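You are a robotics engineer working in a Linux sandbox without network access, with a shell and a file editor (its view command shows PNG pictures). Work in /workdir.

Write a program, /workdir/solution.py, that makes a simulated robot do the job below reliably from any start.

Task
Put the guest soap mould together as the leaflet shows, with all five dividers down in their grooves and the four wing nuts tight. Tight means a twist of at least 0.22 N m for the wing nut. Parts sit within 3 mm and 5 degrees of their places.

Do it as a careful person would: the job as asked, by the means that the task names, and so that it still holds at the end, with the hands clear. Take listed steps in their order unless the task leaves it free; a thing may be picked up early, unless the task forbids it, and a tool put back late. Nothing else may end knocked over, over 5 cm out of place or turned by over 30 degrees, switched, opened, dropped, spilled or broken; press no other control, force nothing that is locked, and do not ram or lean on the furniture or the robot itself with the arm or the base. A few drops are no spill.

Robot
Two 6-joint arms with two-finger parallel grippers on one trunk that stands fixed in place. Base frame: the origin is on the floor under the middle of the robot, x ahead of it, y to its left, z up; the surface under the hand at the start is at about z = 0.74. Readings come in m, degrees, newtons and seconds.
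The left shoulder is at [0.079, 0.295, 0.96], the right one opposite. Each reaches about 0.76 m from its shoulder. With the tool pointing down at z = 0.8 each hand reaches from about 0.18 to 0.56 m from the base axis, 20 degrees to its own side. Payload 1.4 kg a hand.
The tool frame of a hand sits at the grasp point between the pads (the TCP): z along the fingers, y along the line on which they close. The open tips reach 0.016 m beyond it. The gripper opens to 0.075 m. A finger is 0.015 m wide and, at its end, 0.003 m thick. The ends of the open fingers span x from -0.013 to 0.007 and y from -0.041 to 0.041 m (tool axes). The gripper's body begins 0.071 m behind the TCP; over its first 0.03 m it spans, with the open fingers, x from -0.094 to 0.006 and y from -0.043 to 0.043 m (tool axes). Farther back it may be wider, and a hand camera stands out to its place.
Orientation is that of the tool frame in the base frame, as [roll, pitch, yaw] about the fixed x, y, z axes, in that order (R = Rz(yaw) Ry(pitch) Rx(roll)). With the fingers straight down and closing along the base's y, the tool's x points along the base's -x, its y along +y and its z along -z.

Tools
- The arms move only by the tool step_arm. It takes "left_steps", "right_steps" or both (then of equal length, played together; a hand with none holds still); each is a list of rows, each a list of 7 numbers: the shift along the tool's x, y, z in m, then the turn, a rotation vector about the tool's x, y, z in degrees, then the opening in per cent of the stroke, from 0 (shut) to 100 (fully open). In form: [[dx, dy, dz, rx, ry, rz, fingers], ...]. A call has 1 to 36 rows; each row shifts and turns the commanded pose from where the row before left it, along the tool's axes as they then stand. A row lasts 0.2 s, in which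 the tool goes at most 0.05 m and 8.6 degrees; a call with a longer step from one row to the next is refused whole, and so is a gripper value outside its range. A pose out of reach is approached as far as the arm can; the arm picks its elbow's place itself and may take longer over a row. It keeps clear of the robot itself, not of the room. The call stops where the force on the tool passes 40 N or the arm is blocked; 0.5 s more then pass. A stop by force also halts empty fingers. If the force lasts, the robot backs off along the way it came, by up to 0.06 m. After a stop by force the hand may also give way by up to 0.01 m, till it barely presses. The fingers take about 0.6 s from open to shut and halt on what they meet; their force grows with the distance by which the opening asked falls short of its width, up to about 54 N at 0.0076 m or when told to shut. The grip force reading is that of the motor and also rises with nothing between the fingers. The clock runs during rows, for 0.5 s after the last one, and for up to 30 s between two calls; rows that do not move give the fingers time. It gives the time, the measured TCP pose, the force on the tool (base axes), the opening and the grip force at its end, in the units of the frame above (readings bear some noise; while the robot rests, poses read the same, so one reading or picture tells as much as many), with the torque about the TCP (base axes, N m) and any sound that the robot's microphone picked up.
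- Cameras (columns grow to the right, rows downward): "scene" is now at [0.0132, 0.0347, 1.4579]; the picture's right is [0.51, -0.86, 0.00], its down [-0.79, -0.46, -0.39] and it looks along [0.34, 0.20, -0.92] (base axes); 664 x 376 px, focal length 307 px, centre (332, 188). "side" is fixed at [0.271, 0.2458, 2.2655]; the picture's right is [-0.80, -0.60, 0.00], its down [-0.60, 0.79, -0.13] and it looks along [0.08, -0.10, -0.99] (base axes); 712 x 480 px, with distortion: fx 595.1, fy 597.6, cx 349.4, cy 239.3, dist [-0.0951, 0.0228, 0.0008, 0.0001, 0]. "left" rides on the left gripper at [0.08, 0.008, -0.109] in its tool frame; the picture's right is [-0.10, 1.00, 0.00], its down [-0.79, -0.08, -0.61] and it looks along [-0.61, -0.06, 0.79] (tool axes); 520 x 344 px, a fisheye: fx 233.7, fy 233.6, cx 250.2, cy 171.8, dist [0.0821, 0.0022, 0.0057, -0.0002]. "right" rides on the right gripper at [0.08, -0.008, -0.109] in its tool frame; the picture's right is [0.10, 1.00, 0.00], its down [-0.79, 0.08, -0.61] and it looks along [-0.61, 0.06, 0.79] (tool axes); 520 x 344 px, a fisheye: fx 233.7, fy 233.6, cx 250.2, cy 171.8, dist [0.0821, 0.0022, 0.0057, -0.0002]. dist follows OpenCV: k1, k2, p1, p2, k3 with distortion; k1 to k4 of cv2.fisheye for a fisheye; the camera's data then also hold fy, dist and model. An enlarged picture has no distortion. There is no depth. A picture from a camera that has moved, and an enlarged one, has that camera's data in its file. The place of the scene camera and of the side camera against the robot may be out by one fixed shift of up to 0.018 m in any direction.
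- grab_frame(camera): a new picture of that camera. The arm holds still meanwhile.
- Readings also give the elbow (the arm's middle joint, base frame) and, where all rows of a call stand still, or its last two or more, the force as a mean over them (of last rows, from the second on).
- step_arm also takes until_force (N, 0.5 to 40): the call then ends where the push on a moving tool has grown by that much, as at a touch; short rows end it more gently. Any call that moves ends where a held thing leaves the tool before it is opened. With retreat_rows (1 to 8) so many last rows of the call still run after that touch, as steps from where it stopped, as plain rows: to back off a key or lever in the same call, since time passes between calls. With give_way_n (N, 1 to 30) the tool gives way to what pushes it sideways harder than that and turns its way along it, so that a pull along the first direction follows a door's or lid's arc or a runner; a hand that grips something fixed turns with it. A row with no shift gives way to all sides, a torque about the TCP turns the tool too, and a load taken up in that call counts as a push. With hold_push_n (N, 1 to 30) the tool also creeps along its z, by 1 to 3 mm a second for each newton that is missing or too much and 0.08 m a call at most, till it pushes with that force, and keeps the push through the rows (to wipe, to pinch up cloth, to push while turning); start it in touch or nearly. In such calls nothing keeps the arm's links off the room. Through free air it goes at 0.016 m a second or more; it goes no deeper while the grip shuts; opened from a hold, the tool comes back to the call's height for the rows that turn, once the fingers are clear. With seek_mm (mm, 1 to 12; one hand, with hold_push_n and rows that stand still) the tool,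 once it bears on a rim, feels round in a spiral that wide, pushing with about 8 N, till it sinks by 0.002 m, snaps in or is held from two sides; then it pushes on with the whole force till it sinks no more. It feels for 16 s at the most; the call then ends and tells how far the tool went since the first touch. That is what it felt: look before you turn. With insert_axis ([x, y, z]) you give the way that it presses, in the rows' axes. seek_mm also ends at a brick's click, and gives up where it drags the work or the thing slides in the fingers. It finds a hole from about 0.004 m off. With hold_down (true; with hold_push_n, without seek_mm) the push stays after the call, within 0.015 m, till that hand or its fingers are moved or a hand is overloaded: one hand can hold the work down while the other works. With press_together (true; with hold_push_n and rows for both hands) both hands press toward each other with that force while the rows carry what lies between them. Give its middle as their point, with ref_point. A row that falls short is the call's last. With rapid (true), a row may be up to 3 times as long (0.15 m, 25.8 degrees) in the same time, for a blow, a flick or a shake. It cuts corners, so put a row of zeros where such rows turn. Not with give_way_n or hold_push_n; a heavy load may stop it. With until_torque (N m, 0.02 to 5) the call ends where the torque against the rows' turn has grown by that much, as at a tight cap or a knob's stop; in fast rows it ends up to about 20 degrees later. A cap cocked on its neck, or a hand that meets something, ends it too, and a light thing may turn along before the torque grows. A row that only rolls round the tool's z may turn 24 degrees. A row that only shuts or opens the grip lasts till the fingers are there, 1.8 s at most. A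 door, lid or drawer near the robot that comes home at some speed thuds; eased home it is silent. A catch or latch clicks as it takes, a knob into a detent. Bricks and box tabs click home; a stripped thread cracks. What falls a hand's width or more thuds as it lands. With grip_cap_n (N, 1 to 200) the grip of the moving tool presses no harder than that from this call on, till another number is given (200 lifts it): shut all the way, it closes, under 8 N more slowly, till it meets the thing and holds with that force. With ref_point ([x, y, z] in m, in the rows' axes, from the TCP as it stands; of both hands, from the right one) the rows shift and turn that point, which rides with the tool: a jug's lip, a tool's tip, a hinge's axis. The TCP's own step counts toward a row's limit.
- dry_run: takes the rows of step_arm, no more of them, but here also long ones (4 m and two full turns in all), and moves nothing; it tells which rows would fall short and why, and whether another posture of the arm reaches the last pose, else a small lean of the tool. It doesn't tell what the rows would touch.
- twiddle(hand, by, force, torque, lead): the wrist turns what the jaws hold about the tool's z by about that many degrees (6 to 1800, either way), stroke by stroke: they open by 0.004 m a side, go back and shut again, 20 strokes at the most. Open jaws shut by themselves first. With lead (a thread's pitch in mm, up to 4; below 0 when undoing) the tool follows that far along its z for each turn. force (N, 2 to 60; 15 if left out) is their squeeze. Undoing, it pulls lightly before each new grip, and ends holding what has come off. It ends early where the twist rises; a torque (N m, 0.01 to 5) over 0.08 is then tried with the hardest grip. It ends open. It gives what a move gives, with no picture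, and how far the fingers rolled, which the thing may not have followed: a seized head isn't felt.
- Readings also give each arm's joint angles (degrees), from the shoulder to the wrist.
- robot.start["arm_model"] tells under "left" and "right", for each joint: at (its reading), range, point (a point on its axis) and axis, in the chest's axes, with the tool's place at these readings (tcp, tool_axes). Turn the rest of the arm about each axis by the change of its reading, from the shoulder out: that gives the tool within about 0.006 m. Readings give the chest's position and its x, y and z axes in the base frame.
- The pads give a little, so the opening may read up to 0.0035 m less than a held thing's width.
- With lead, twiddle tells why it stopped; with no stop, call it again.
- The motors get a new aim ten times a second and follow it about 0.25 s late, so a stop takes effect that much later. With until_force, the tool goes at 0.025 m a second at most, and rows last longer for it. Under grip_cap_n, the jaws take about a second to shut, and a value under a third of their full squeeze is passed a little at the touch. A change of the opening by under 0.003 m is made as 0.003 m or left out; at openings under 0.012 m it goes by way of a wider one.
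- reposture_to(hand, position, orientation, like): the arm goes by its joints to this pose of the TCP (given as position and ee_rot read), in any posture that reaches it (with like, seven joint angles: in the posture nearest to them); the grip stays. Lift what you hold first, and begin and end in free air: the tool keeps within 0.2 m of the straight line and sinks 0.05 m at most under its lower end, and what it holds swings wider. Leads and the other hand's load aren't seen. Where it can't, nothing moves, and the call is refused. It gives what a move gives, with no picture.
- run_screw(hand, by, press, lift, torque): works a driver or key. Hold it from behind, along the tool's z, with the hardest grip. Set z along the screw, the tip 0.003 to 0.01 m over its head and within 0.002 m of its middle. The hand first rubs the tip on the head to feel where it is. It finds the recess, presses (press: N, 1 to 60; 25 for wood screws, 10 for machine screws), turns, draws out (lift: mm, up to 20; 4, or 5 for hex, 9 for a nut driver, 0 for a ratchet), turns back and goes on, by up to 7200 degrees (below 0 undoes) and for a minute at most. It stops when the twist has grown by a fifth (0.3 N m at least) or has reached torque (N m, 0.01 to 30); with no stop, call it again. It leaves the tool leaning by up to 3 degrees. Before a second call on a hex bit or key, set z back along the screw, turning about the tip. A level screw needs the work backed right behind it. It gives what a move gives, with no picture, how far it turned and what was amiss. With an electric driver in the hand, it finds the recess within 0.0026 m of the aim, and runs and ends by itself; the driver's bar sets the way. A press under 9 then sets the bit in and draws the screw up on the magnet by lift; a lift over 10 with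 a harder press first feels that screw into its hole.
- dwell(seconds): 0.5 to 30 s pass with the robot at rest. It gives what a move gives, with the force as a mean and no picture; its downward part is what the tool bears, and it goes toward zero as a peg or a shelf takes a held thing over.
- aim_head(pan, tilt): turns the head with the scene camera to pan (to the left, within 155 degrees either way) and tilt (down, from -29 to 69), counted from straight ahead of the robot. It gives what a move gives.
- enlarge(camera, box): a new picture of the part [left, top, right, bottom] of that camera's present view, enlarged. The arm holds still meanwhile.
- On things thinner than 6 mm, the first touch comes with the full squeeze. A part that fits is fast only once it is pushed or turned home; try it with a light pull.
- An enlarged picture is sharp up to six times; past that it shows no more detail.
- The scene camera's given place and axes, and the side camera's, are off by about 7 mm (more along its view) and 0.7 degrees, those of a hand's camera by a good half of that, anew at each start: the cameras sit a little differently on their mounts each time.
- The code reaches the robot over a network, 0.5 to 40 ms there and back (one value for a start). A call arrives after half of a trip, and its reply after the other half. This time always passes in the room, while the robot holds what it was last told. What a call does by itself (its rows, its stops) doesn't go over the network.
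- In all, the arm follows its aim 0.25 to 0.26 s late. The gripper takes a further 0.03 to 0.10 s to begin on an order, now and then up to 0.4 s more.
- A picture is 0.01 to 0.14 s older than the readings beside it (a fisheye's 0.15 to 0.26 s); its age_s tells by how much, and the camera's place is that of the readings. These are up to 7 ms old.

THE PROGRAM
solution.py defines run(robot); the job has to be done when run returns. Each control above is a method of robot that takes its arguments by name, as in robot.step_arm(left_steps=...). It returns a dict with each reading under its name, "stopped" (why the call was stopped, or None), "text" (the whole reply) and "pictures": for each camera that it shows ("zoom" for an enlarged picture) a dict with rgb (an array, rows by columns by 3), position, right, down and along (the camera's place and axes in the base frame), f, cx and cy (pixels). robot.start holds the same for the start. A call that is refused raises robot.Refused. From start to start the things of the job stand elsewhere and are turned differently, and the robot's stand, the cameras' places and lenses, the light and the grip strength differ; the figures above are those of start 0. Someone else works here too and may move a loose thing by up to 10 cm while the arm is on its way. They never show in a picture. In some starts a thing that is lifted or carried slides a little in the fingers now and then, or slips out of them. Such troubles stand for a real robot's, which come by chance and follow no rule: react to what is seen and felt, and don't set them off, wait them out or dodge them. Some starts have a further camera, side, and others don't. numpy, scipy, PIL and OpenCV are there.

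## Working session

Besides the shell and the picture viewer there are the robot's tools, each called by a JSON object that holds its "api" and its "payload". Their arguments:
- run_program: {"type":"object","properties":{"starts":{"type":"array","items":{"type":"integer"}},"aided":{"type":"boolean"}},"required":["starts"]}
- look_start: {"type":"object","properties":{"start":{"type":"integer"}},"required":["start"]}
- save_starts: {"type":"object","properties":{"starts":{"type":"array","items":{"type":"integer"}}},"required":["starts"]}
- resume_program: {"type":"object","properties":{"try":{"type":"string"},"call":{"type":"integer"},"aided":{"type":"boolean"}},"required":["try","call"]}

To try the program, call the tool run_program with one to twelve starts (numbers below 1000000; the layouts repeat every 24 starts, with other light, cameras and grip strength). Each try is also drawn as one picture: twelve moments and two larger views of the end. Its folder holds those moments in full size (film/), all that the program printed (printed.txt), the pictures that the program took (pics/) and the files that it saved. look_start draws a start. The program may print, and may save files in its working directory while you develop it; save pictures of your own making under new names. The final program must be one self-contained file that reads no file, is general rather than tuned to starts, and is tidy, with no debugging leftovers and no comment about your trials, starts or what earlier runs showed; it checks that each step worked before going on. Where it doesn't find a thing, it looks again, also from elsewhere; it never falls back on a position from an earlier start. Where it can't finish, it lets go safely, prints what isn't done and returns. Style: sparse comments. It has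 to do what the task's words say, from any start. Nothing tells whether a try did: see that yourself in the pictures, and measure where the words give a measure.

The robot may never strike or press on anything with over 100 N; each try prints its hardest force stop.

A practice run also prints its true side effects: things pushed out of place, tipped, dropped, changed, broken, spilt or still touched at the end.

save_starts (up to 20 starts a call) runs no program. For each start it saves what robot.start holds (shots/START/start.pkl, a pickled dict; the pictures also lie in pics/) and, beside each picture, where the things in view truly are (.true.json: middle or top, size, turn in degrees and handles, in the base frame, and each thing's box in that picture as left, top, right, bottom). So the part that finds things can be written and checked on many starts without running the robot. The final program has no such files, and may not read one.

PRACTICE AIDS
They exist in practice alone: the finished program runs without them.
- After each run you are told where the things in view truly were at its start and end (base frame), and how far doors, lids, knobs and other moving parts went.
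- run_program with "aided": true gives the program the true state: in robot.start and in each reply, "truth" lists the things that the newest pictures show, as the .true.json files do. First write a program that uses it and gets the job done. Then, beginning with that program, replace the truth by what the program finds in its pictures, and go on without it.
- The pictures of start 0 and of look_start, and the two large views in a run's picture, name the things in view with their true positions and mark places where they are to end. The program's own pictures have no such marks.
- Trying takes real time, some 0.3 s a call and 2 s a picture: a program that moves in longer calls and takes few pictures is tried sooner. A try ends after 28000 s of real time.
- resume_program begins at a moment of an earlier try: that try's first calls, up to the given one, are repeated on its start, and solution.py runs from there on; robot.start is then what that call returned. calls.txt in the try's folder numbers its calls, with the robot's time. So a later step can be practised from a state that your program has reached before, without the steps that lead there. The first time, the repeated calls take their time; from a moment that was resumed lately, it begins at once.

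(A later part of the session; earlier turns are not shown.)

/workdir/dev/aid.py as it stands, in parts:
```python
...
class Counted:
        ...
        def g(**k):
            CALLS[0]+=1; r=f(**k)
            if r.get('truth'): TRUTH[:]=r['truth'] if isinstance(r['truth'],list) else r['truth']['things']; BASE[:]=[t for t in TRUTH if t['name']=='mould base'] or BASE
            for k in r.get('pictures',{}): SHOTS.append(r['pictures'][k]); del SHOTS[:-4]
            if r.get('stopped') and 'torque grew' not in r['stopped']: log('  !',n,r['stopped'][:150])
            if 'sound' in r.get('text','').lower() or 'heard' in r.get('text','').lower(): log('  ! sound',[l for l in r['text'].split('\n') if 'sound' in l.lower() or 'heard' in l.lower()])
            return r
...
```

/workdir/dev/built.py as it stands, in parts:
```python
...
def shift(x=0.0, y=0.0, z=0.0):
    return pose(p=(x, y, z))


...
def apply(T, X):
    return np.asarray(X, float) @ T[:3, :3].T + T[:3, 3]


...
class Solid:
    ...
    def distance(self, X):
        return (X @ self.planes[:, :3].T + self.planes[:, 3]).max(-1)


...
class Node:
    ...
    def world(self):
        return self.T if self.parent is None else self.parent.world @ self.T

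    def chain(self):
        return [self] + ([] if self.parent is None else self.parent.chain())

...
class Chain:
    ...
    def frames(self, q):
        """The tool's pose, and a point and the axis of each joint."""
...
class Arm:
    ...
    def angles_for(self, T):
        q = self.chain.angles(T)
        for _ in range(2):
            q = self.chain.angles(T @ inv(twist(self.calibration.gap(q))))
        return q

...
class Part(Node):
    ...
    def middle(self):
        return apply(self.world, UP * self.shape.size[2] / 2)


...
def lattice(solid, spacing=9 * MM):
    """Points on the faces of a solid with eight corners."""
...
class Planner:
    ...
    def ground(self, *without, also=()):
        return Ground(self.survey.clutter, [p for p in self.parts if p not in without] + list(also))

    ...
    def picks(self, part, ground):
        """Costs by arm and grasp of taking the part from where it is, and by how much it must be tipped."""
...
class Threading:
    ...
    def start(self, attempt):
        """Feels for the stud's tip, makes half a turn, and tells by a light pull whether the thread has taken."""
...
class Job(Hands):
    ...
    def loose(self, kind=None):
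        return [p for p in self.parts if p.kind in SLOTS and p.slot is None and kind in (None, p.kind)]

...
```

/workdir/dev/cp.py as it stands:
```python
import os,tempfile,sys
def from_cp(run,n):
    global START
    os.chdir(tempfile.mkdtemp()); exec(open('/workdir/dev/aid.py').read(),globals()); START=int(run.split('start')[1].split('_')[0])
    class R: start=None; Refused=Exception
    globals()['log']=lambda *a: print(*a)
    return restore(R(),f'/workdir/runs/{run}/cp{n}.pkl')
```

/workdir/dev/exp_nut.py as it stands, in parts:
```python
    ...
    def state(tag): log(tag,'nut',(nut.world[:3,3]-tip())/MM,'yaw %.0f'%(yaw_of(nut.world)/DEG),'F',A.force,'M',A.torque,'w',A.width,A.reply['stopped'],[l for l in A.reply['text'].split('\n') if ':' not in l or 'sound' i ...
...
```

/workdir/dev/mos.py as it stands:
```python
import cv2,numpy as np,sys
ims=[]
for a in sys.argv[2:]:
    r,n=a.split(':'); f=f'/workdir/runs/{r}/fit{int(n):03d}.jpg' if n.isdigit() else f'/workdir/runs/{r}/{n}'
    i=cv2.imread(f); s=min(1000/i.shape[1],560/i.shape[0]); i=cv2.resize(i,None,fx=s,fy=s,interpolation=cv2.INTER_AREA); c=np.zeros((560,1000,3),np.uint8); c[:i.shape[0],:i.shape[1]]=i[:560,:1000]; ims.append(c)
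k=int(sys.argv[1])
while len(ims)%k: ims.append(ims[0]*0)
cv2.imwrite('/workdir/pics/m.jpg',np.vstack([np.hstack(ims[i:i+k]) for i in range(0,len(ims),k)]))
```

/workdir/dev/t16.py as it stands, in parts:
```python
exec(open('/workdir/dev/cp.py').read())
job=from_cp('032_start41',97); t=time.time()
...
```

```bash
cd /workdir && sed -n 60,290p src/g_survey.py
```

```text
class Survey:
    """Finds the parts, the table top and what else stands on it."""

    def __init__(self, eyes):
        self.eyes, self.parts = eyes, eyes.parts
        self.mount, self.head, self.phantoms = np.eye(4), None, []

    def look(self, pan, tilt):
        if self.head != (pan, tilt):
            self.eyes.robot.aim_head(pan=pan, tilt=tilt)
            self.head = pan, tilt
        whole = self.eyes.picture("scene")
        w, h = whole.size // 3
        canvas = np.zeros((3 * whole.size[1], 3 * whole.size[0], 3), np.float32)
        focal, centre = 3 * whole.focal, 3 * whole.centre + 1
        for box in [(i * w, j * h, i * w + w + 1, j * h + h + 1) for j in range(3) for i in range(3)]:
            tile = self.eyes.robot.enlarge(camera="scene", box=[int(v) for v in box])["pictures"]["zoom"]
            k = focal[0] / tile["f"]
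            M = np.c_[k * np.eye(2), centre - k * (np.array([tile["cx"], tile["cy"]]) - 0.5)]
            cv2.warpAffine(tile["rgb"].astype(np.float32), M, canvas.shape[1::-1], canvas, cv2.INTER_LINEAR, cv2.BORDER_TRANSPARENT)
        self.picture = Picture(dict(tile, rgb=canvas, f=focal[0], cx=centre[0] + 0.5, cy=centre[1] + 0.5), whole.hue)
        self.camera = Node(whole.given @ self.mount)
        self.view = View(self.camera, [self.picture], [frozen(body) for arm in self.eyes.arms for body in arm.bodies])

    def pixels(self, X):
        return self.picture.project(apply(inv(self.camera.T), X))

    def from_above(self, image, z):
        uv = self.pixels(np.dstack([CELLS, np.full(CELLS.shape[:2], TABLE + z)])).astype(np.float32)
        return cv2.remap(image, uv[..., 0], uv[..., 1], cv2.INTER_LINEAR)

    def colours(self, z):
        return self.picture.classify(self.from_above(self.picture.rgb, z))

    def footprints(self, colour, low, high):
        """Where an upright column of this colour could stand, apart from the parts already found."""
        colours = [YELLOW, WOOD] if colour == YELLOW else [colour]
        field = np.min([self.colours(z)[..., colours].sum(-1) for z in np.linspace(low, high, 2 + int((high - low) / 0.014))], 0)
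        for part in self.parts:
            paint(field, apply(part.world, part.shape.hull.corners), 0.0)
        return field * self.table

    def find_table(self):
        green = cv2.morphologyEx((self.colours(0)[..., GREEN] > 0.6).astype(np.uint8), cv2.MORPH_OPEN, disc(5 * MM))
        count, labels, stats, _ = cv2.connectedComponentsWithStats(cv2.dilate(green, disc(14 * MM)))
        if count < 2:
            raise Trouble("the table is not in view")
        spots = CELLS[(labels == 1 + stats[1:, cv2.CC_STAT_AREA].argmax()) & (green > 0)]
        self.table, lower_rim = np.zeros_like(green), np.zeros_like(green)
        paint(self.table, spots, 1)
        paint(lower_rim, spots + 0.035 * (spots - self.camera.T[:2, 3]), 1)
        self.table &= lower_rim

    def match(self, part, reaches=(5, 3, 2, 1)):
        """Fits a part that lies on the table, and tells how well its outline agrees with the picture."""
        start = part.T
        Fit([self.view], [part], {part: level(part, SLIDING)}, self.parts, reaches)
        found = part.T
        support = Fit([self.view], [part], {part: (level(part, SLIDING + sigmas(0, 0, 12, 0.5, 0.5, 0)), start)}, self.parts, (4, 2, 1)).support(part)[0]
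        part.T = found
        return support

    def find(self, kind, strict):
        """Looks for parts of a kind that stand on the table; if strict, only for those that are in plain view."""
        shape = SHAPES[kind]
        length, width, height = shape.size
        field = self.footprints(shape.colour, height - 0.003 if kind == "base" else 0.004, height - 0.003)
        found = []
        for T, score in rectangles(field, length, width):
            part = Part(kind, T)
            support = self.match(part)
            if kind in WALLS and groove_side(self.view, part, self.parts) < 0:
                part.T = part.T @ turn(z=np.pi)
            log("   find", kind, part.middle[:2], "%.2f %.2f %.2f" % (score, support, self.shown(part)))
            if support > 0.35 and not (strict and min(score, support, self.shown(part)) < 0.75):
                found.append((score + support, part))
        self.adopt(kind, found)

    def adopt(self, kind, found):
        """Takes on the best of the scored finds; those that a close look has failed to confirm before come last."""
        def rank(find):
            return 0.4 * sum(np.linalg.norm(find[1].middle - p.middle) < 0.012 for p in self.phantoms if p.kind == kind) - find[0]

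        self.parts += [part for _, part in sorted(found, key=rank)[:self.wanted(kind)]]

    def traces(self, kind):
        """Places where a missing part's colour shows, on the table or above it."""
        shape = SHAPES[kind]
        colour = self.picture.classify(self.picture.rgb, strict=True)[..., shape.colour].copy()
        for part in self.parts:
            if part.shape.colour == shape.colour:
                fill(colour, self.pixels(apply(part.world, part.shape.hull.corners)), 0.0)
        found = rectangles(self.from_above(colour, 0.035) * self.table, 0.8 * shape.size[0], shape.size[1], 2)
        return [T[:3, 3] + 0.035 * UP for T, _ in found]

    def unexplained(self, z):
        """The cells that show neither the table nor a known part."""
        known = np.zeros(self.picture.rgb.shape[:2], np.uint8)
        for part in self.parts:
            for solid in part.shape.solids:
                fill(known, self.pixels(apply(part.world, solid.corners)), 1)
        known = self.from_above(cv2.dilate(known, np.ones((7, 7), np.uint8)), z)
        return (self.colours(z)[..., GREEN] < 0.35) & (known == 0) & (self.table > 0)

    def find_nuts(self):
        odd = self.unexplained(6 * MM).astype(np.uint8)
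        count, labels, stats, _ = cv2.connectedComponentsWithStats(cv2.dilate(odd, disc(2 * MM)))
        found = []
        for i in range(1, count):
            spots = CELLS[(labels == i) & (odd > 0)] if max(stats[i, 2:4]) * CELL < 0.055 else []
            if len(spots) > 12:
                nut = Part("nut", flat(*spots.mean(0), 0))
                score = search(self.view, nut, self.parts, [turn(z=a * DEG) for a in range(0, 180, 10)], grid(0.009, 0.009, 0, MM), MM)
                if score > 0.24:
                    found.append((score + min(len(spots), 50) / 200, nut))
        self.adopt("nut", found)

    def find_rack(self):
        """Any one divider suggests places for the full rack; the best of them is fitted with all five."""
        kinds = ["yellow"] * 2 + ["blue"] * 3
        ys = RACK_PITCH * np.arange(2, -3, -1)
        fields = {kind: self.footprints(SHAPES[kind].colour, 0.024, 0.053) for kind in DIVIDERS}
        guesses = np.array([T @ turn(z=flip) @ shift(x, -y) for kind, field in fields.items()
                            for T, _ in rectangles(field, *SHAPES[kind].size[:2], 3) for flip in (0, np.pi)
                            for y in ys for x in np.arange(-25, 26) * CELL])
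        if not len(guesses):
            return
        rows = [(cv2.dilate(fields[kind], disc(CELL)), SHAPES[kind].size[0] / 2, y) for kind, y in zip(kinds, ys)]
        rows += [(self.colours(0.019)[..., BROWN], 0.035, y - RACK_PITCH / 2) for y in ys[:4]]
        score = 0
        for field, half, y in rows:
            xs = np.r_[np.linspace(-1, 1, 16) * (half - 0.002), np.outer((-1, 1), half + np.array([4, 8, 12]) * MM).ravel()]
            X = guesses[:, None, :3, 3] + np.c_[xs, 0 * xs + y, 0 * xs] @ guesses[:, :3, :3].swapaxes(1, 2)
            score = score + lookup(field, X) @ np.r_[[1 / 16] * 16, [-0.1] * 6]
        if score.max() > 2.5:
            rack = Part("rack", guesses[score.argmax()])
            group = [rack] + [Part(kind, shift(0, y, RACK_FLOOR), rack) for kind, y in zip(kinds, ys)]
            Fit([self.view], group, {rack: SLIDING}, self.parts, (5, 3, 2, 1))
            self.parts += group

    def align(self):
        """The parts' known sizes and the flat table tell the camera's height and tilt."""
        parts = [p for p in self.parts if p.kind != "nut"]
        loose = {p: level(p, SLIDING * (0.3 if p.parent else 3)) for p in parts}
        loose[self.camera] = level(self.camera, sigmas(0.01, 0.01, 12, 0.8, 0.8, 0.01)), self.picture.given
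        Fit([self.view], parts, loose, reaches=(4, 3, 2, 1, 1))

    def find_clutter(self):
        """Heights of everything else: pink card lies flat, small things are low, large ones may stand up steeply."""
        odd = cv2.morphologyEx(self.unexplained(0).astype(np.uint8), cv2.MORPH_OPEN, disc(3 * MM))
        odd = cv2.morphologyEx(odd, cv2.MORPH_CLOSE, disc(8 * MM))
        colours = self.colours(0)
        count, labels, stats, _ = cv2.connectedComponentsWithStats(odd)
        height = np.where(depth_inside(1 - self.table) > 0.04, 0.05, 0.0)
        for i in range(1, count):
            blob = labels == i
            if stats[i, cv2.CC_STAT_AREA] * CELL ** 2 < 0.008:
                height[blob] = 0.035
            else:
                pink = cv2.blur(colours[..., OTHER], (15, 15)) > 0.5
                height[blob] = np.where(pink, 0.008, 0.02 + 3 * depth_inside(blob & ~pink | (self.table == 0)))[blob]
        x, y = np.moveaxis(CELLS, -1, 0)
        height[(x < 0.167) & (np.abs(y) < 0.44)] = 0.115
        height[np.hypot(x, y) < 0.06] = 0.7
        for arm in self.eyes.arms:
            height[np.linalg.norm(CELLS - arm.chain.root[:2], axis=-1) < 0.085] = 0.35
        self.clutter = (TABLE + np.minimum(height, 0.7)).astype(np.float32)

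    def follow(self, root):
        """Finds the base or the rack again, with what it carries, even if it has been pushed aside."""
        group = [root] + [p for p in self.parts if p.parent is root]
        support = Fit([self.view], group, {root: SLIDING}, self.parts, (4, 2, 1)).support(*group)[0]
        log("  review", root.kind, support)
        if support < 0.55:
            before = root.T
            search(self.view, root, self.parts, turns_about((0, 0, 0), UP, range(-40, 41, 2)), grid(0.12, 0.12, 0, 3 * MM), 3 * MM)
            if Fit([self.view], group, {root: SLIDING}, self.parts, (4, 2, 1)).support(*group)[0] < support + 0.1:
                root.T = before

    def shown(self, part):
        """The share of a part that is in view."""
        X, eye = apply(part.world, part.shape.rows[::4, :3]), self.camera.T[:3, 3]
        covered = np.any([hidden(p, eye, X, 0.0) for p in self.parts + self.view.hiding if p is not part], 0)
        return np.mean(self.picture.inside(self.pixels(X)) & ~covered)

    def review(self):
        """Lines the camera up with the known parts, and forgets the loose ones that are no longer where they were."""
        loose = [p for p in self.parts if p.parent is None and p.kind not in ("base", "rack")]
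        self.phantoms += [p for p in loose if p.lost]
        self.parts[:] = [p for p in self.parts if p not in self.phantoms]
        parts = [p for p in self.parts if p.kind != "nut" and (p.parent is None or isinstance(p.parent, Part))]
        Fit([self.view], parts, {self.camera: level(self.camera, sigmas(3, 3, 3, 0.5, 0.5, 0.5))}, self.parts, (6, 4, 2, 1))
        for root in self.eyes.of("base") + self.eyes.of("rack"):
            self.follow(root)
        for part in loose:
            if part in self.parts and self.shown(part) > 0.6 and (part.kind == "nut" or self.match(part) < 0.55):
                self.parts.remove(part)
        for part in self.parts:
            part.lost = False

    def wanted(self, kind):
        return COUNTS[kind] - sum(p.shape.name == SHAPES[kind].name for p in self.parts)

    def missing(self):
        return [kind for kind in COUNTS if self.wanted(kind)]

    def run(self, pan=15, tilt=58):
        self.look(pan, tilt)
        first = not self.parts
        if not first:
            self.review()
        self.find_table()
        for kind in self.missing():
            if kind not in ("nut", *DIVIDERS):
                self.find(kind, strict=kind == "bar" and not first)
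        if not self.eyes.of("rack"):
            self.find_rack()
        if first and self.parts:
            self.align()
            self.find_table()
        self.mount = inv(self.picture.given) @ self.camera.T
        self.find_nuts()
        self.find_clutter()
```

```bash
cd /workdir && mv dev/mos.py dev/mm.py; ls dev/__pycache__ 2>/dev/null; grep -rn "mosaic(" dev/*.py | cut -c1-170 | head; python3 - <<'E'
import marshal,dis,glob
for f in glob.glob('/workdir/dev/__pycache__/mos*.pyc'):
    c=marshal.loads(open(f,'rb').read()[16:]); print(c.co_consts)
    for k in c.co_consts:
        if hasattr(k,'co_varnames'): print(k.co_name,k.co_varnames,k.co_names,k.co_consts)
E
```

```text
kin.cpython-313.pyc
mos.cpython-313.pyc
dev/aid.py:7:    NPIC[0]+=1; mosaic([draw(fit,p) for p in view.pictures],f'fit{NPIC[0]:03d}.jpg',cols=len(view.pictures),size=(900,700) if len(view.pictures)>1 else (1040
dev/col.py:18:mosaic(ims,'/workdir/pics/a.png',cols=6,size=(216,360),rgb=False)
dev/dims.py:61:mosaic([draw(f,p) for p in (views[1].pictures[1],views[1].pictures[3],views[4].pictures[1],views[4].pictures[2],views[5].pictures[1],views[6].pictures[1])]
dev/exp_nut2.py:36:            v=self.eyes.view(arm,[nut.middle]); mosaic([p.rgb.astype(np.uint8) for p in v.pictures],f'nut{stroke}.jpg',cols=2,size=(700,520))
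dev/st1.py:8:mosaic(ims[:4],'/workdir/pics/a.png',cols=4,size=(500,920),tags=tags); print(tags)
dev/t1.py:12:mosaic(ims,'/workdir/pics/a.png',cols=4,size=(440,280))
dev/t3.py:4:mosaic([p['rgb'] for t,r,p in o][:24],'/workdir/pics/a.png',cols=6,size=(330,300),tags=[f'{i} {t}' for i,(t,r,p) in enumerate(o)])
dev/t6.py:18:mosaic(ims,'/workdir/pics/a.png',cols=2,size=(700,700))
dev/t7.py:16:mosaic(ims[:6],'/workdir/pics/a.png',cols=2,size=(900,560),tags=list(N)); mosaic(hs,'/workdir/pics/b.png',cols=4,size=(375,280),tags=list(N))
dev/t8.py:54:  mosaic(ims,f'/workdir/pics/{sys.argv[1]}.png',cols=4,size=(430,270),tags=N)
(0, None, <code object mosaic at 0x55c526cdfff0, file "/workdir/dev/mos.py", line 2>, (3, (520, 520), None, True))
mosaic ('ims', 'path', 'cols', 'size', 'tags', 'rgb', 'out', 'i', 'im', 's', 'c') ('enumerate', 'min', 'shape', 'cv2', 'resize', 'np', 'ascontiguousarray', 'INTER_AREA', 'INTER_CUBIC', 'zeros', 'uint8', 'putText', 'str', 'append', 'len', 'zeros_like', 'imwrite', 'vstack', 'range', 'hstack') (None, -1, 0, 1, ('fx', 'fy', 'interpolation'), 3, (3, 14), 0.45, (0, 255, 255))
```

```bash
cd /workdir && cat > dev/mos.py <<'E'
import cv2,numpy as np
def mosaic(ims,path,cols=3,size=(520,520),tags=None,rgb=True):
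    out=[]
    for i,im in enumerate(ims):
        if rgb: im=im[...,::-1]
        s=min(size[0]/im.shape[1],size[1]/im.shape[0])
        im=cv2.resize(np.ascontiguousarray(im),None,fx=s,fy=s,interpolation=cv2.INTER_AREA if s<1 else cv2.INTER_CUBIC)
        c=np.zeros((size[1],size[0],3),np.uint8); im=im[:size[1],:size[0]]; c[:im.shape[0],:im.shape[1]]=im
        cv2.putText(c,str(tags[i] if tags else i),(3,14),0,0.45,(0,255,255),1); out.append(c)
    while len(out)%cols: out.append(np.zeros_like(out[0]))
    cv2.imwrite(path,np.vstack([np.hstack(out[i:i+cols]) for i in range(0,len(out),cols)]))
E
cp -r src src_035
cat > dev/clr.py <<'E'
exec(open('/workdir/dev/cp.py').read())
def look(run,n,hand,lean,near):
    job=from_cp(run,n); arm=[a for a in job.arms if a.hand==hand][0]
    nut=min(job.loose('nut'),key=lambda p:np.linalg.norm(p.middle[:2]-near)); g=GRASPS['nut']
    costs,tips=job.planner.picks(nut,job.planner.ground(nut))
    for k in np.flatnonzero((g.lean==lean)&(g.thickness==14.6*MM)):
        if not np.isfinite(costs[job.arms.index(arm),k]): continue
        T=nut.world@g.poses[k]; q=arm.angles_for(T); _,P,A=arm.chain.frames(q)
        print(run,'grasp',k,'cost',costs[job.arms.index(arm),k],'q',q/DEG,'nut',nut.middle,'tool x',T[:3,0]); print('  joints',P.round(3).tolist())
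        for p in job.parts:
            if p is nut: continue
            X=np.vstack([apply(inv(T)@p.world,lattice(s,0.002) if len(s.corners)==8 else s.corners) for s in p.shape.solids])
            best=[]
            for name,node,sol in [('palm',np.eye(4),PALM.solids[0])]+[('f%d/%d'%(s,i),shift(y=s*0.0165),b) for s in (-1,1) for i,b in enumerate(FINGERS[s].solids)]+[('cam',np.eye(4),box(0.05,0.10,-0.03,0.03,-0.125,-0.095))]:
                d=sol.distance(apply(inv(node),X)); best.append((d.min(),name,X[d.argmin()]))
            d,name,x=min(best,key=lambda b:b[0])
            if d<0.035: print('   ',p.kind,name,'%.1f'%(d*1000),x*1000)
look('035_start44',56,'left',-12,(0.293,0.273))
look('035_start45',749,'left',0,(0.382,-0.13))
look('035_start65',708,'left',-20,(0.412,-0.149))
E
python3 dev/clr.py
```

```text
035_start44 grasp 3 cost 0.03448745571629476 q [ -5.58  18.35 127.12  27.7   12.77  53.02] nut [0.29 0.27 0.75] tool x [-0.49  0.84 -0.21]
  joints [[0.06, 0.3, 0.96], [0.08, 0.298, 0.96], [0.163, 0.29, 1.211], [0.305, 0.276, 1.003], [0.314, 0.275, 0.929], [0.314, 0.275, 0.929]]
035_start45 grasp 0 cost 1.596421723188707 q [ -50.84   68.62   33.91   76.33   -3.63 -108.61] nut [ 0.38 -0.13  0.75] tool x [-0.5  -0.86  0.  ]
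  joints [[0.06, 0.3, 0.96], [0.073, 0.284, 0.96], [0.228, 0.094, 1.056], [0.383, -0.097, 1.001], [0.384, -0.098, 0.927], [0.384, -0.098, 0.927]]
    base f1/2 18.2 [-118.22   10.42  -70.19]
    long palm 19.7 [-101.08   10.18  -44.33]
    short palm 19.8 [-113.32   43.91  -44.16]
    bar f1/2 4.3 [-85.28  45.59 -55.39]
    yellow palm 20.7 [-114.7    62.98  -44.88]
    nut palm 5.9 [-99.95   4.47 -76.38]
035_start65 grasp 4 cost 1.859875854388513 q [-54.08  76.28  17.05  71.89 -16.25 -53.6 ] nut [ 0.41 -0.15  0.75] tool x [-0.94 -0.01 -0.34]
  joints [[0.06, 0.3, 0.96], [0.072, 0.284, 0.96], [0.222, 0.076, 1.023], [0.37, -0.128, 1.008], [0.381, -0.143, 0.936], [0.381, -0.143, 0.936]]
    base palm 26.3 [ 16.78  71.34 -80.4 ]
    long palm 15.1 [ 19.58  60.14 -49.84]
    short palm 32.4 [-41.3   77.43 -31.62]
    bar palm 8.8 [-20.58  53.75 -55.27]
    nut palm 19.9 [-108.55   57.4   -44.06]
    nut palm 12.6 [ 17.28  57.57 -87.45]
```

```bash
cd /workdir && sed -i '/^look(/d' dev/clr.py && sed -i 's/np.flatnonzero((g.lean==lean)&(g.thickness==14.6\*MM))/np.flatnonzero((g.lean==lean)\&(np.abs(g.thickness-th*MM)<1e-5))/; s/def look(run,n,hand,lean,near)/def look(run,n,hand,lean,near,th=14.6)/' dev/clr.py && python3 - <<'E'
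exec(open('/workdir/dev/clr.py').read())
look('035_start44',56,'left',-12,(0.41,0.13))
look('035_start43',625,'left',-42,(0.627,0.041),3.4)
look('035_start43',655,'left',-36,(0.627,0.041),3.4)
job=from_cp('035_start43',625); print(job.arms[0].chain.limits/DEG, job.arms[0].calibration.state[:10]/DEG)
import json
print(pickle.load(open('/workdir/shots/0/start.pkl','rb'))['arm_model']['left']['range'])
for f in sorted(glob.glob('/workdir/runs/035_start43/pics/*left.json'))[-40:-20:4]: print(f,list(json.load(open(f))))
E
```

```text
035_start44 grasp 2 cost 0.03448745571629476 q [-23.55  41.37  87.04  40.87  -1.62 -23.53] nut [0.41 0.13 0.75] tool x [-0.98  0.   -0.21]
  joints [[0.06, 0.3, 0.96], [0.078, 0.292, 0.96], [0.238, 0.222, 1.158], [0.42, 0.143, 1.001], [0.432, 0.138, 0.929], [0.432, 0.138, 0.929]]
    base f1/2 11.0 [-84.78   5.54 -52.19]
    yellow f-1/2 22.5 [-76.09 -50.23 -22.78]
    nut f-1/2 34.0 [  2.59 -58.62  -0.25]
035_start43 grasp 25 cost 1.2812133333333333 q [-18.59  65.9   46.13  31.3   21.51  24.19] nut [0.63 0.04 0.75] tool x [-0.48  0.57 -0.67]
  joints [[0.06, 0.3, 0.96], [0.079, 0.294, 0.96], [0.307, 0.217, 1.068], [0.529, 0.142, 0.973], [0.571, 0.128, 0.914], [0.571, 0.128, 0.914]]
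    long cam 31.8 [ 130.63  -61.76 -156.59]
035_start43 grasp 23 cost 2.642450618652608 q [-17.26  86.67   0.    70.37  29.25  46.38] nut [0.63 0.04 0.75] tool x [-0.28  0.76 -0.59]
  joints [[0.06, 0.3, 0.96], [0.079, 0.294, 0.96], [0.331, 0.216, 0.975], [0.571, 0.141, 0.99], [0.599, 0.133, 0.922], [0.599, 0.133, 0.922]]
[[-160.5   160.5 ]
 [ -87.99  118.01]
 [ -11.79  161.21]
 [ -74.23  101.77]
 [ -88.     88.  ]
 [-118.    118.  ]] [-0.2   0.32  0.11 -1.61 -1.01 -0.06 -0.01  0.11  0.29  1.  ]
[[-148.0, 173.0], [-88.0, 118.0], [0.0, 0.0], [2.0, 175.0], [-88.0, 88.0], [2.0, 178.0], [-118.0, 118.0]]
/workdir/runs/035_start43/pics/415_left.json ['position', 'right', 'down', 'along', 'f', 'cx', 'cy', 'fy', 'dist', 'model', 'age_s']
/workdir/runs/035_start43/pics/465_left.json ['position', 'right', 'down', 'along', 'f', 'cx', 'cy', 'fy', 'dist', 'model', 'age_s']
/workdir/runs/035_start43/pics/491_left.json ['position', 'right', 'down', 'along', 'f', 'cx', 'cy', 'fy', 'dist', 'model', 'age_s']
/workdir/runs/035_start43/pics/531_left.json ['position', 'right', 'down', 'along', 'f', 'cx', 'cy', 'fy', 'dist', 'model', 'age_s']
/workdir/runs/035_start43/pics/564_left.json ['position', 'right', 'down', 'along', 'f', 'cx', 'cy', 'fy', 'dist', 'model', 'age_s']
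```

```bash
cd /workdir && sed -n 679,742p runs/035_start65/log.txt | cut -c1-180; grep -n "def search" -A48 src/c_vision.py
```

```text
2419  840 MOVE nut RELAY r c4.5 dx12 l-20
2438  845   . fit141 r [-0.6 -0.2  0.2  0.  -0.1  0.1] ba:0.98/190 lo:0.84/74 lo:0.50/19 ba:0.73/47 ba:0.83/40 ra:0.85/86 ye:0.89/32 ye:0.81/68 bl:0.34/15 bl:0.63/12 bl:0.50/9 nu:0
2439  845   . fit142 r [-0.   0.   0.1 -0.  -0.   0. ] ba:0.98/191 lo:0.82/73 lo:0.46/17 ba:0.75/48 ba:0.86/42 ra:0.85/86 ye:0.90/36 ye:0.81/76 bl:0.33/15 bl:0.47/9 bl:0.50/9 nu:0.
2439  845   confirm nut 0.86/196 across 0.87/309
2444  847    reach [ 3.25 -0.79  0.47  0.36  0.33 -0.46] [ 0.12 -0.33  1.01 -0.   -0.14 -0.44] [ 0.  -0.5  1. ]
2447  849   . fit143 r [ 0.3  0.7  0.1 -0.   0.  -0.1] ba:0.98/181 lo:0.87/68 lo:0.35/8 ba:0.87/54 ba:0.54/25 ra:0.78/75 ye:0.78/29 ye:0.72/42 bl:0.74/28 bl:0.74/14 nu:0.93/120 nu:
2448  849   . fit144 r [ 0.  0.  0. -0. -0. -0.] ba:0.98/181 lo:0.87/68 lo:0.33/9 ba:0.85/53 ba:0.57/26 ra:0.79/75 ye:0.79/31 ye:0.72/44 bl:0.72/28 bl:0.74/14 nu:0.94/121 nu:0.88/2
2448  849   confirm nut 0.88/205 across 0.87/320
2450  850    reach [ 0.2  -0.1  -0.54 -0.12 -0.16 -0.37] [ 0.2  -0.1  -0.54 -0.12 -0.16 -0.37] [-1.   0.3  1.4]
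2451  851 took nut [ 0.2  -0.   -0.54 -0.   -0.16 -0.  ] width 0.0023 59.4
2460  856   SLID [-0.7   0.   -0.49  0.    6.    0.  ]
2461  856   . fit145 r [-0.5 -0.1  0.2  0.1 -0.  -0.1] ba:0.57/37 ba:0.92/36 ra:0.95/75
2461  856   .    held change [-0.57 -0.   -0.23 -0.   -0.2   0.  ] sd [1.2  0.3  0.81 0.4  1.33 0.5 ] 0.80/8
2461  856   study [-0.7  -0.49  6.  ] across 0.50/9
2461  856   TRUE-model nut before [-2.3 -0.5  0.2  0.2  1.   1.   0.5] after [-2.  -0.5  0.7  1.5  0.4  1.   6.1]
2463  857    reach [ 0.37 -1.12 -0.29  0.09  0.46 -0.46] [ 0.37 -1.12 -0.29  0.09  0.46 -0.46] [-0.5  0.7  0.8]
2466  859 set down [-0.37 -1.13 -0.11 -0.28  0.07  0.01]
2468  861 checkpoint
2469  861 MOVE nut>2 l c2.1 dx0 l-20
2485  867   . fit146 l [-1.  -0.2 -0.8 -0.2 -0.1  0.2] ba:0.93/106 ra:0.92/101 nu:0.58/49 nu:0.58/68 nu:0.81/39
2486  867   . fit147 l [-0. -0. -0. -0.  0.  0.] ba:0.95/108 ra:0.92/101 nu:0.60/51 nu:0.62/73 nu:0.85/41
2486  867   confirm nut 0.85/41 across 0.88/49
2491  870    reach [-5.19  4.13 -5.14 -0.47 -0.46 -0.52] [ 6.91 -2.29  4.54  0.29  0.83 -0.9 ] [-1.   0.4 -0.3]
2493  872   . fit148 l [ 0.2  0.7  0.  -0.   0.  -0. ] ba:0.90/91 ra:0.78/50 nu:0.93/43 nu:0.86/104
2494  872   . fit149 l [-0.  0.  0. -0.  0. -0.] sh:0.55/21 ba:0.89/90 ra:0.81/52 nu:0.93/43 nu:0.88/106
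2494  872   confirm nut 0.00/0 across 0.00/0
2494  872 TROUBLE the wing nut is not where it was
2511  886   review base 0.7354721549636803
2511  886   review rack 0.9597701149425287
2513  886 STOCK [] [('nut', [0.396, -0.146])]
2513  886 checkpoint
2514  886 MOVE nut>2 l c2.9 dx0 l-20
2528  891   . fit150 l [-0.4  0.8 -1.1 -0.2 -0.1  0. ] ba:0.91/111 ra:0.94/102 nu:0.74/70 nu:0.82/97 nu:0.76/35
2529  891   . fit151 l [ 0. -0. -0. -0. -0.  0.] ba:0.93/112 ra:0.94/102 nu:0.74/70 nu:0.81/96 nu:0.78/36
2529  891   confirm nut 0.78/36 across 0.81/44
2532  892    reach [ 1.75  0.83  0.38 -0.21 -0.09 -0.4 ] [ 1.75  0.83  0.38 -0.21 -0.09 -0.4 ] [-0.8  1.9  1.4]
2535  895   . fit152 l [-0.3  0.  -0.1 -0.   0.   0.1] ba:0.85/100 ra:0.82/64 nu:0.89/42 nu:0.89/106
2535  895   . fit153 l [-0. -0. -0. -0. -0.  0.] sh:0.87/20 ba:0.85/99 ra:0.84/66 nu:0.96/45 nu:0.88/105
2535  895   confirm nut 0.00/0 across 0.00/0
2535  895 TROUBLE the wing nut is not where it was
2552  909   review base 0.7318435754189944
2552  909   review rack 0.9657142857142857
2554  909 STOCK [] [('nut', [0.396, -0.145])]
2554  909 checkpoint
2555  909 MOVE nut>2 l c3.6 dx0 l-20
2567  914   . fit154 l [-0.6 -0.7 -0.3 -0.  -0.1  0.1] ba:0.93/112 ra:0.91/99 nu:0.61/54 nu:0.83/99 nu:0.86/36
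2569  914   . fit155 l [ 0. -0. -0. -0. -0.  0.] ba:0.93/111 ra:0.91/99 nu:0.62/55 nu:0.82/98 nu:0.86/36
2569  914   confirm nut 0.86/36 across 0.88/44
2572  915    reach [-0.53  0.92 -2.63 -0.22 -0.12 -0.51] [-0.53  0.92 -2.63 -0.22 -0.12 -0.51] [0.6 0.  0.8]
2575  918   . fit156 l [-0.4  0.  -0.6 -0.   0.1  0.1] ba:0.87/104 ra:0.83/72 nu:0.55/28 nu:0.96/110
2576  918   . fit157 l [ 0. -0. -0. -0.  0.  0.] ba:0.87/103 ra:0.84/74 nu:0.70/37 nu:0.97/111
2576  918   confirm nut 0.00/0 across 0.00/0
2576  918 TROUBLE the wing nut is not where it was
2595  932   review base 0.7266457680250784
2595  932   review rack 0.9657142857142857
2597  932 STOCK [] [('nut', [0.396, -0.144])]
2597  932 checkpoint
2600  932 MOVE nut>2 l c4.4 dx0 l-20
2613  937   . fit158 l [-0.2 -0.5 -0.2 -0.   0.   0. ] ba:0.88/106 ra:0.92/91 nu:0.65/52 nu:0.85/98
2614  937   . fit159 l [ 0. -0.  0. -0.  0.  0.] ba:0.88/107 ra:0.92/91 nu:0.65/53 nu:0.85/98
2614  937   confirm nut 0.00/0 across 0.00/0
2614  937 TROUBLE the wing nut is not where it was
2634  951   review base 0.7346683354192741
2634  951   review rack 0.9657142857142857
314:def search(view, part, others, turns, shifts, step=0.5 * MM, pictures=(-1,), lengthwise=1.0, reluctance=0.0, stiff=1.0):
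315-    """Moves the part, and what it carries, by the turn and shift in its own frame at which its edges best follow the pictures'."""
316-    pictures, start = [view.pictures[i] for i in pictures], part.T
317-    frame = inv(view.camera.world) @ part.world
318-    fields = [cv2.GaussianBlur(p.grain, (0, 0), max(0.5, 0.4 * step * p.focal[0] / np.linalg.norm(frame[:3, 3]))) for p in pictures]
319-    group = [(part, np.eye(4))] + [(p, p.T) for p in others if p.parent is part]
320-    best, least = (-1.0, start), [10] * len(pictures)
321-    for k, R in enumerate([np.eye(4)] + turns):
322-        part.T = start @ R
323-        edges = [(frame @ R @ T, visible_edges(p, view, others)) for p, T in group]
324-        X = np.vstack([apply(T, e["X"]) for T, e in edges])
325-        along = np.vstack([e["along"] @ T[:3, :3].T for T, e in edges])
326-        weights = np.concatenate([np.where(np.abs(e["along"][:, 0]) > 0.99, lengthwise, 1.0) for _, e in edges])
327-        X, along, weights = (v[::1 + len(weights) // 400] for v in (X, along, weights))
328-        totals = np.maximum([p.inside(p.project(X)) @ weights for p in pictures], least)
329-        if k == 0:
330-            least = np.maximum(0.8 * totals, 10)
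331-        elif len(X) > 10:
332-            score = -reluctance * np.sqrt(np.linalg.norm(shifts * stiff, axis=1) / 0.01 + np.linalg.norm(rotvec(R[:3, :3])) / (6 * DEG))
333-            for picture, field, total in zip(pictures, fields, totals):
334-                t = unit(picture.project(X + 1e-4 * along) - picture.project(X))
335-                uv = picture.project(X + (shifts @ frame[:3, :3].T)[:, None]).astype(np.float32)
336-                found = cv2.remap(field, uv[..., 0], uv[..., 1], cv2.INTER_LINEAR)
337-                score += (found[..., 0] * (t[:, 1] ** 2 - t[:, 0] ** 2) - found[..., 1] * 2 * t[:, 0] * t[:, 1]) @ weights / total / len(pictures)
338-            best = max(best, (score.max(), start @ pose(p=shifts[score.argmax()]) @ R), key=lambda b: b[0])
339-    part.T = best[1]
340-    return best[0]
341-
342-
343-def carve(colour, views, parts, spot, step=4 * MM):
344-    """The largest body near a spot that has this colour in at least two views, and another colour in none."""
345-    X = np.moveaxis(np.mgrid[-38:39, -38:39, :32], 0, -1) * step + (*spot[:2], TABLE + step / 2)
346-    votes = np.zeros(X.shape[:3])
347-    for view in views:
348-        picture, eye, left = view.pictures[0], view.camera.world[:3, 3], votes >= 0
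349-        uv = picture.project(apply(inv(view.camera.world), X[left]))
350-        u, v = np.clip(uv + 0.5, 0, picture.size - 1).astype(int).T
351-        seen = picture.inside(uv, 2) & ~np.any([hidden(p, eye, X[left], -MM) for p in parts + view.hiding], 0)
352-        known = np.any([hidden(p, eye, eye + 3 * (X[left] - eye), -MM) for p in parts if p.shape.colour == colour], 0)
353-        votes[left] += seen * np.where(picture.classify(picture.rgb[v, u], strict=True)[:, colour] > 0.25, ~known, -np.inf).clip(-9)
354-    bodies, count = label(votes >= 2)
355-    return X[bodies == 1 + np.bincount(bodies.ravel())[1:].argmax()] if count else np.zeros((0, 3))
356-
357-
358-def locate(shape, views, parts, spot):
359-    """The pose of a long part that may lie any way up, or None."""
360-    X = carve(shape.colour, views, parts, spot)
361-    log("   carved", len(X))
362-    if len(X) < 150:
```

```bash
cd /workdir && sed -n 292,345p runs/035_start51/log.txt | grep -v "  \. \|confirm" | cut -c1-150; echo; sed -n 310,385p runs/035_start65/log.txt | grep -v "  \. \|confirm" | cut -c1-150
```

```text
1071  358   study [0. 0. 0.] across 0.46/54
1071  358   TRUE-model blue before [-0.9 -0.7  3.4  2.8  2.9  6.   5.5] after [-0.9 -0.7  3.4  3.   2.7  6.   5.7]
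1075  359   dipped [-8.28  1.33  1.53 35.47 52.35] [-3.4 -3.8 -1. ]
1090  360   lowered [ 2.83  0.62  0.96 38.56 39.17] [3.5 3.5 2.8]
1103  361   swept [ 3.65  1.26  2.48 38.56 37.39] [-0.1  0.2  1.7]
1115  366   study [0. 0. 0.] across 0.46/54
1115  366   TRUE-model blue before [-1.3 -1.2  3.5  3.6  3.2  5.   5.3] after [-1.3 -1.2  3.5  3.7  3.2  5.   5.3]
1121  367   dipped [-7.69  3.87  3.41 42.   59.12] [-3.4 -3.9  1.9]
1136  368   lowered [ 8.95  1.92  2.14 39.92 37.86] [0.7 2.2 2.2]
1149  369   swept [ 8.25  1.33  2.32 39.69 36.91] [1.2 2.2 3.2]
1162  374   study [0. 0. 0.] across 0.46/54
1162  374   TRUE-model blue before [-0.4 -1.4  2.8  3.1  2.2  5.   5.5] after [-0.4 -1.4  2.8  3.1  2.4  5.   5.4]
1168  375   dipped [-8.5   2.09  2.   42.23 60.86] [-2.9 -2.4  2.8]
1184  376   lowered [ 8.25  2.84  3.15 49.21 46.8 ] [1.6 2.1 4.7]
1197  377   swept [ 7.75  4.43  4.29 49.63 46.53] [2.1 0.4 5.3]
1209  382   study [0. 0. 0.] across 0.47/55
1209  382   TRUE-model blue before [-0.6 -0.8  3.3  3.4  2.9  5.   5.3] after [-0.6 -0.9  3.3  3.4  2.9  5.   5.3]
1214  383   dipped [-11.02   2.18   2.27  33.49  55.1 ] [-2.5 -2.1 -0.2]
1230  384   lowered [ 2.31  1.32  1.21 37.55 39.02] [2.8 2.4 1.6]
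1242  385   swept [ 8.63  1.95  3.16 39.73 36.44] [1.4 1.5 2.3]
1248  387 TROUBLE the short divider does not go in
1270  399   review base 0.787292817679558
1270  399   review rack 0.9364303178484108
1274  399 STOCK [] [('bar', [0.333, -0.1]), ('bar', [0.561, 0.499]), ('nut', [0.366, -0.17]), ('nut', [0.29, -0.158]), ('nut', [0.334, 0.288]), ('nut'
1300  403   study [0. 0. 0.] across 0.46/54
1300  403   TRUE-model blue before [-0.1 -0.1  3.7  3.6  3.3  5.   5.3] after [-0.1 -0.1  3.7  3.6  3.4  5.   5.2]
1306  404   dipped [-7.39  1.    1.16 34.95 51.91] [-1.3 -0.9 -0.2]
1322  405   lowered [ 2.78 -0.32  0.4  30.96 31.34] [2.8 1.9 0.4]
1325  406   down [ 0.81 -0.14  0.12 21.3  21.49] [ 1.3  1.8 -0.2]
1328  407   down [ 1.09 -0.78 -0.06  6.01  5.58] [ 0.4 -1.2  0.3]
1334  409   down [ 0.29 -0.13 -0.04 -2.   -2.07] [-1.9 -0.9  0.7]
1342  414   placed blue [-0.12  3.4  -0.19  3.09  0.69 -0.02] [ 0.61 -0.99] 0.89/82 across 0.84/37
1342  414   TRUE-placed [ 0.1 -1.9  1.1  1.7 -0.1  0.   2.8]
1342  414 checkpoint
1342  414 MOVE blue>0 r c2.1 dx44 l-18

1037  382 MOVE blue>1 r c1.3 dx0 l-18
1043  386    reach [ 1.21  0.99  1.01 -0.13  0.22 -0.05] [ 1.21  0.99  1.01 -0.13  0.22 -0.05] [-1.5  0.2  0.2]
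1046  389    reach [ 1.69  0.2  -0.87  0.06  0.42  0.15] [ 1.69  0.2  -0.87  0.06  0.42  0.15] [-2.8  0.1  0.1]
1047  390 took blue [ 1.69  0.   -0.87  0.    0.42  0.  ] width 0.0021 59.2
1049  392   reference [ 2.76 -0.03 -0.04  0.03 -2.74  0.33]
1061  397   SLID [-2.85 -0.   -6.23  0.    4.   -0.  ]
1061  397   study [-2.85 -6.23  4.  ] across 0.75/58
1061  397   TRUE-model blue before [-4.4 -0.8  3.   0.1  6.2  8.   5.1] after [-3.7 -1.1  8.9 10.8  7.6  8.   9.3]
1065  398   dipped [-9.11  0.65  0.98 30.75 48.5 ] [0.6 0.5 0.1]
1080  399   lowered [ 5.57  1.42  1.6  33.02 32.56] [2.5 2.4 0.4]
1088  401   down [ 4.88  1.63  1.72 31.1  28.55] [-3.3 -2.   0.7]
1096  403   down [ 6.23  0.54  1.09 30.94 27.47] [-1.   0.4  4.3]
1103  405   down [ 6.1   0.69  1.27 30.98 27.28] [-0.2  0.2  3.6]
1114  411   study [0. 0. 0.] across 0.74/57
1114  411   TRUE-model blue before [-2.8 -0.7  8.7 11.   7.3  4.   5.4] after [-2.8 -0.8  8.6 10.9  7.3  4.   5.3]
1118  412   dipped [-8.27  3.74  3.58 36.01 53.28] [-0.6 -0.2  0.3]
1131  413   lowered [ 7.02  0.18  0.82 36.48 35.53] [-0.1 -0.8  0.3]
1140  414   swept [ 4.77  2.45  3.44 32.29 30.33] [-0.2 -0.3  0.1]
1149  416   down [ 5.09  1.93  2.64 31.37 28.52] [-1.5 -0.4  0.7]
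1156  418   down [ 5.39  1.54  2.09 31.34 28.01] [-0.2  0.9  3.5]
1164  420   down [ 5.58  1.41  2.12 31.03 27.27] [-2.3 -1.6  2.8]
1177  426   study [0. 0. 0.] across 0.74/57
1177  426   TRUE-model blue before [-2.7 -1.5  8.7 10.2  7.3  4.   5.6] after [-2.7 -1.4  8.6 10.   7.3  4.   5.5]
1181  427   dipped [-8.6   3.64  3.47 36.33 54.88] [-0.3 -0.5  0.5]
1196  428   lowered [ 5.74  1.8   2.01 33.16 33.08] [2.8 2.  1.2]
1202  430   down [ 5.16  1.78  2.02 31.72 29.1 ] [-0.5 -0.2  1.6]
1210  432   down [ 5.17  2.15  2.22 31.72 28.43] [1.4 1.1 1.9]
1217  434   down [ 6.    1.13  1.77 31.36 28.04] [-3.7 -1.6  1.5]
1230  440   study [0. 0. 0.] across 0.81/62
1230  440   TRUE-model blue before [-3.1  0.1  9.4 10.6  7.2  4.   5.3] after [-3.1  0.   9.3 10.5  7.2  4.   5.2]
1234  441   dipped [-8.37  3.46  3.39 34.54 54.33] [1.2 0.1 1.4]
1249  442   lowered [ 5.1   1.55  1.91 33.31 32.56] [2.3 1.8 1.1]
1258  444   down [ 4.87  2.03  2.77 31.53 28.85] [0.2 0.3 1.3]
1266  446   down [ 5.98  1.    1.9  31.44 28.11] [-0.4  0.4  2.9]
1274  448   down [ 5.59  1.57  2.49 31.34 27.93] [-0.2 -0.4  2.6]
1281  451 TROUBLE the short divider does not go in
1298  463   review base 0.7485436893203884
1298  463   review rack 0.8410958904109589
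1301  463 STOCK [] [('bar', [0.382, 0.483]), ('bar', [0.381, 0.29]), ('nut', [0.396, -0.25]), ('nut', [0.41, -0.147]), ('nut', [0.438, -0.27]), ('nut'
1319  467   study [0. 0. 0.] across 0.86/66
1319  467   TRUE-model blue before [-2.4 -0.9  8.7  9.6  7.6  4.   5.1] after [-2.3 -0.9  8.6  9.5  7.6  4.   5. ]
1323  468   dipped [-12.56  -0.11  -0.6   32.3   50.65] [0.  0.  0.8]
1334  469   lowered [ 4.16  0.37  0.97 31.84 32.1 ] [2.3 1.6 0.6]
1336  470   down [ 2.45  0.33  0.56 21.83 21.27] [2.8 2.3 0.1]
1339  471   down [1.79 0.22 0.24 8.76 7.94] [ 1.  -0.5  0.8]
1345  473   down [ 2.48 -0.63  0.22 -3.77 -4.82] [-0.6 -0.1  0.1]
1352  478   placed blue [-0.89  0.83 -0.67  0.47 -0.11 -0.34] [-0.8  -0.54] 0.94/77 across 0.91/39
1352  478   TRUE-placed [-0.3 -0.6  1.5  1.5  1.1  0.   0.2]
1352  478 checkpoint
1353  478 MOVE blue>0 r c2.1 dx44 l-18
1360  482    reach [ 2.02  0.57  0.19 -0.01 -0.08  0.09] [ 2.02  0.57  0.19 -0.01 -0.08  0.09] [0.4 0.7 0.3]
```

```bash
cd /workdir && python3 - <<'E'
import glob,re,numpy as np
rows=[];backs=[]
for f in sorted(glob.glob('/workdir/runs/03[125]_start*/log.txt')):
    n=0;ex=[];ang=None
    for l in open(f):
        if ' pulled ' in l: n=0;ex=[]
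        if '   back ' in l: backs.append([float(x) for x in re.findall(r'-?\d+\.\d*',l.split('back')[1])])
        if ' stroke ' in l: n+=1; ang=float(l.split(']')[1].split()[0])
        if ' extra ' in l: ex.append(float(l.split('[')[3].split(']')[0].split()[2])); w=l.split()[-1]
        if 'placed nut' in l and ex: rows.append((f.split('/')[3][4:],n,ang,ex,w,l.split('[')[1].split(']')[0].split()[2])); ex=[]
import collections
print(collections.Counter(r[1] for r in rows), collections.Counter(len(r[3]) for r in rows))
print('total deg',sorted(int(180*r[1]+r[2]) for r in rows))
print('heights',sorted(float(r[5]) for r in rows))
print([r for r in rows if len(r[3])>6 or len(r[3])<3 or r[1]<11])
b=np.array(backs); print(b.mean(0),b.std(0),np.percentile(b[:,2],[0.5,2,10,50,90,98,99.5]),len(b))
E
```

```text
Counter({12: 64, 13: 5, 14: 2, 15: 2, 16: 2}) Counter({4: 36, 5: 21, 3: 11, 2: 5, 6: 2})
total deg [2207, 2208, 2208, 2209, 2209, 2210, 2210, 2210, 2210, 2211, 2211, 2212, 2213, 2213, 2213, 2213, 2213, 2213, 2213, 2214, 2214, 2214, 2214, 2214, 2214, 2214, 2215, 2215, 2215, 2215, 2215, 2215, 2215, 2215, 2215, 2215, 2215, 2215, 2215, 2215, 2215, 2216, 2216, 2216, 2216, 2216, 2216, 2216, 2216, 2216, 2216, 2216, 2217, 2217, 2217, 2217, 2217, 2217, 2217, 2218, 2219, 2223, 2230, 2279, 2405, 2413, 2415, 2419, 2477, 2594, 2608, 2778, 2796, 2961, 2994]
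heights [-12.74, -12.69, -12.31, -12.3, -12.24, -12.05, -11.95, -11.85, -11.85, -11.82, -11.67, -11.62, -11.49, -11.46, -11.4, -11.39, -11.36, -11.33, -11.32, -11.27, -11.26, -11.2, -11.11, -10.98, -10.97, -10.92, -10.86, -10.74, -10.72, -10.7, -10.52, -10.5, -10.45, -10.34, -10.32, -10.18, -10.11, -10.05, -10.02, -10.0, -9.89, -9.86, -9.84, -9.83, -9.81, -9.77, -9.69, -9.63, -9.58, -9.52, -9.46, -9.45, -9.17, -9.1, -9.0, -8.97, -8.84, -8.79, -8.79, -8.72, -8.71, -8.61, -8.28, -8.19, -7.76, -7.41, -7.22, -7.08, -6.94, -6.93, -6.86, -6.79, -6.64, -6.38, -3.02]
[('start37', 13, 137.9, [0.28, 0.43], '0.013', '-11.4'), ('start44', 12, 54.8, [0.23, 0.47], '0.0129', '-11.46'), ('start47', 16, 114.8, [0.4, 0.75], '0.0131', '-8.97'), ('start63', 14, 74.4, [0.19, 0.47], '0.013', '-6.64'), ('start63', 15, 78.4, [0.31, 0.55], '0.013', '-6.79')]
[-0.00418575 -0.20164122 -0.33566158  0.0278117   0.0086514  -0.03424936] [0.65803908 0.77296674 0.86121704 0.19998485 0.11812665 0.14140789] [-3.53975 -2.551   -1.315   -0.225    0.625    1.283    1.63075] 786
```

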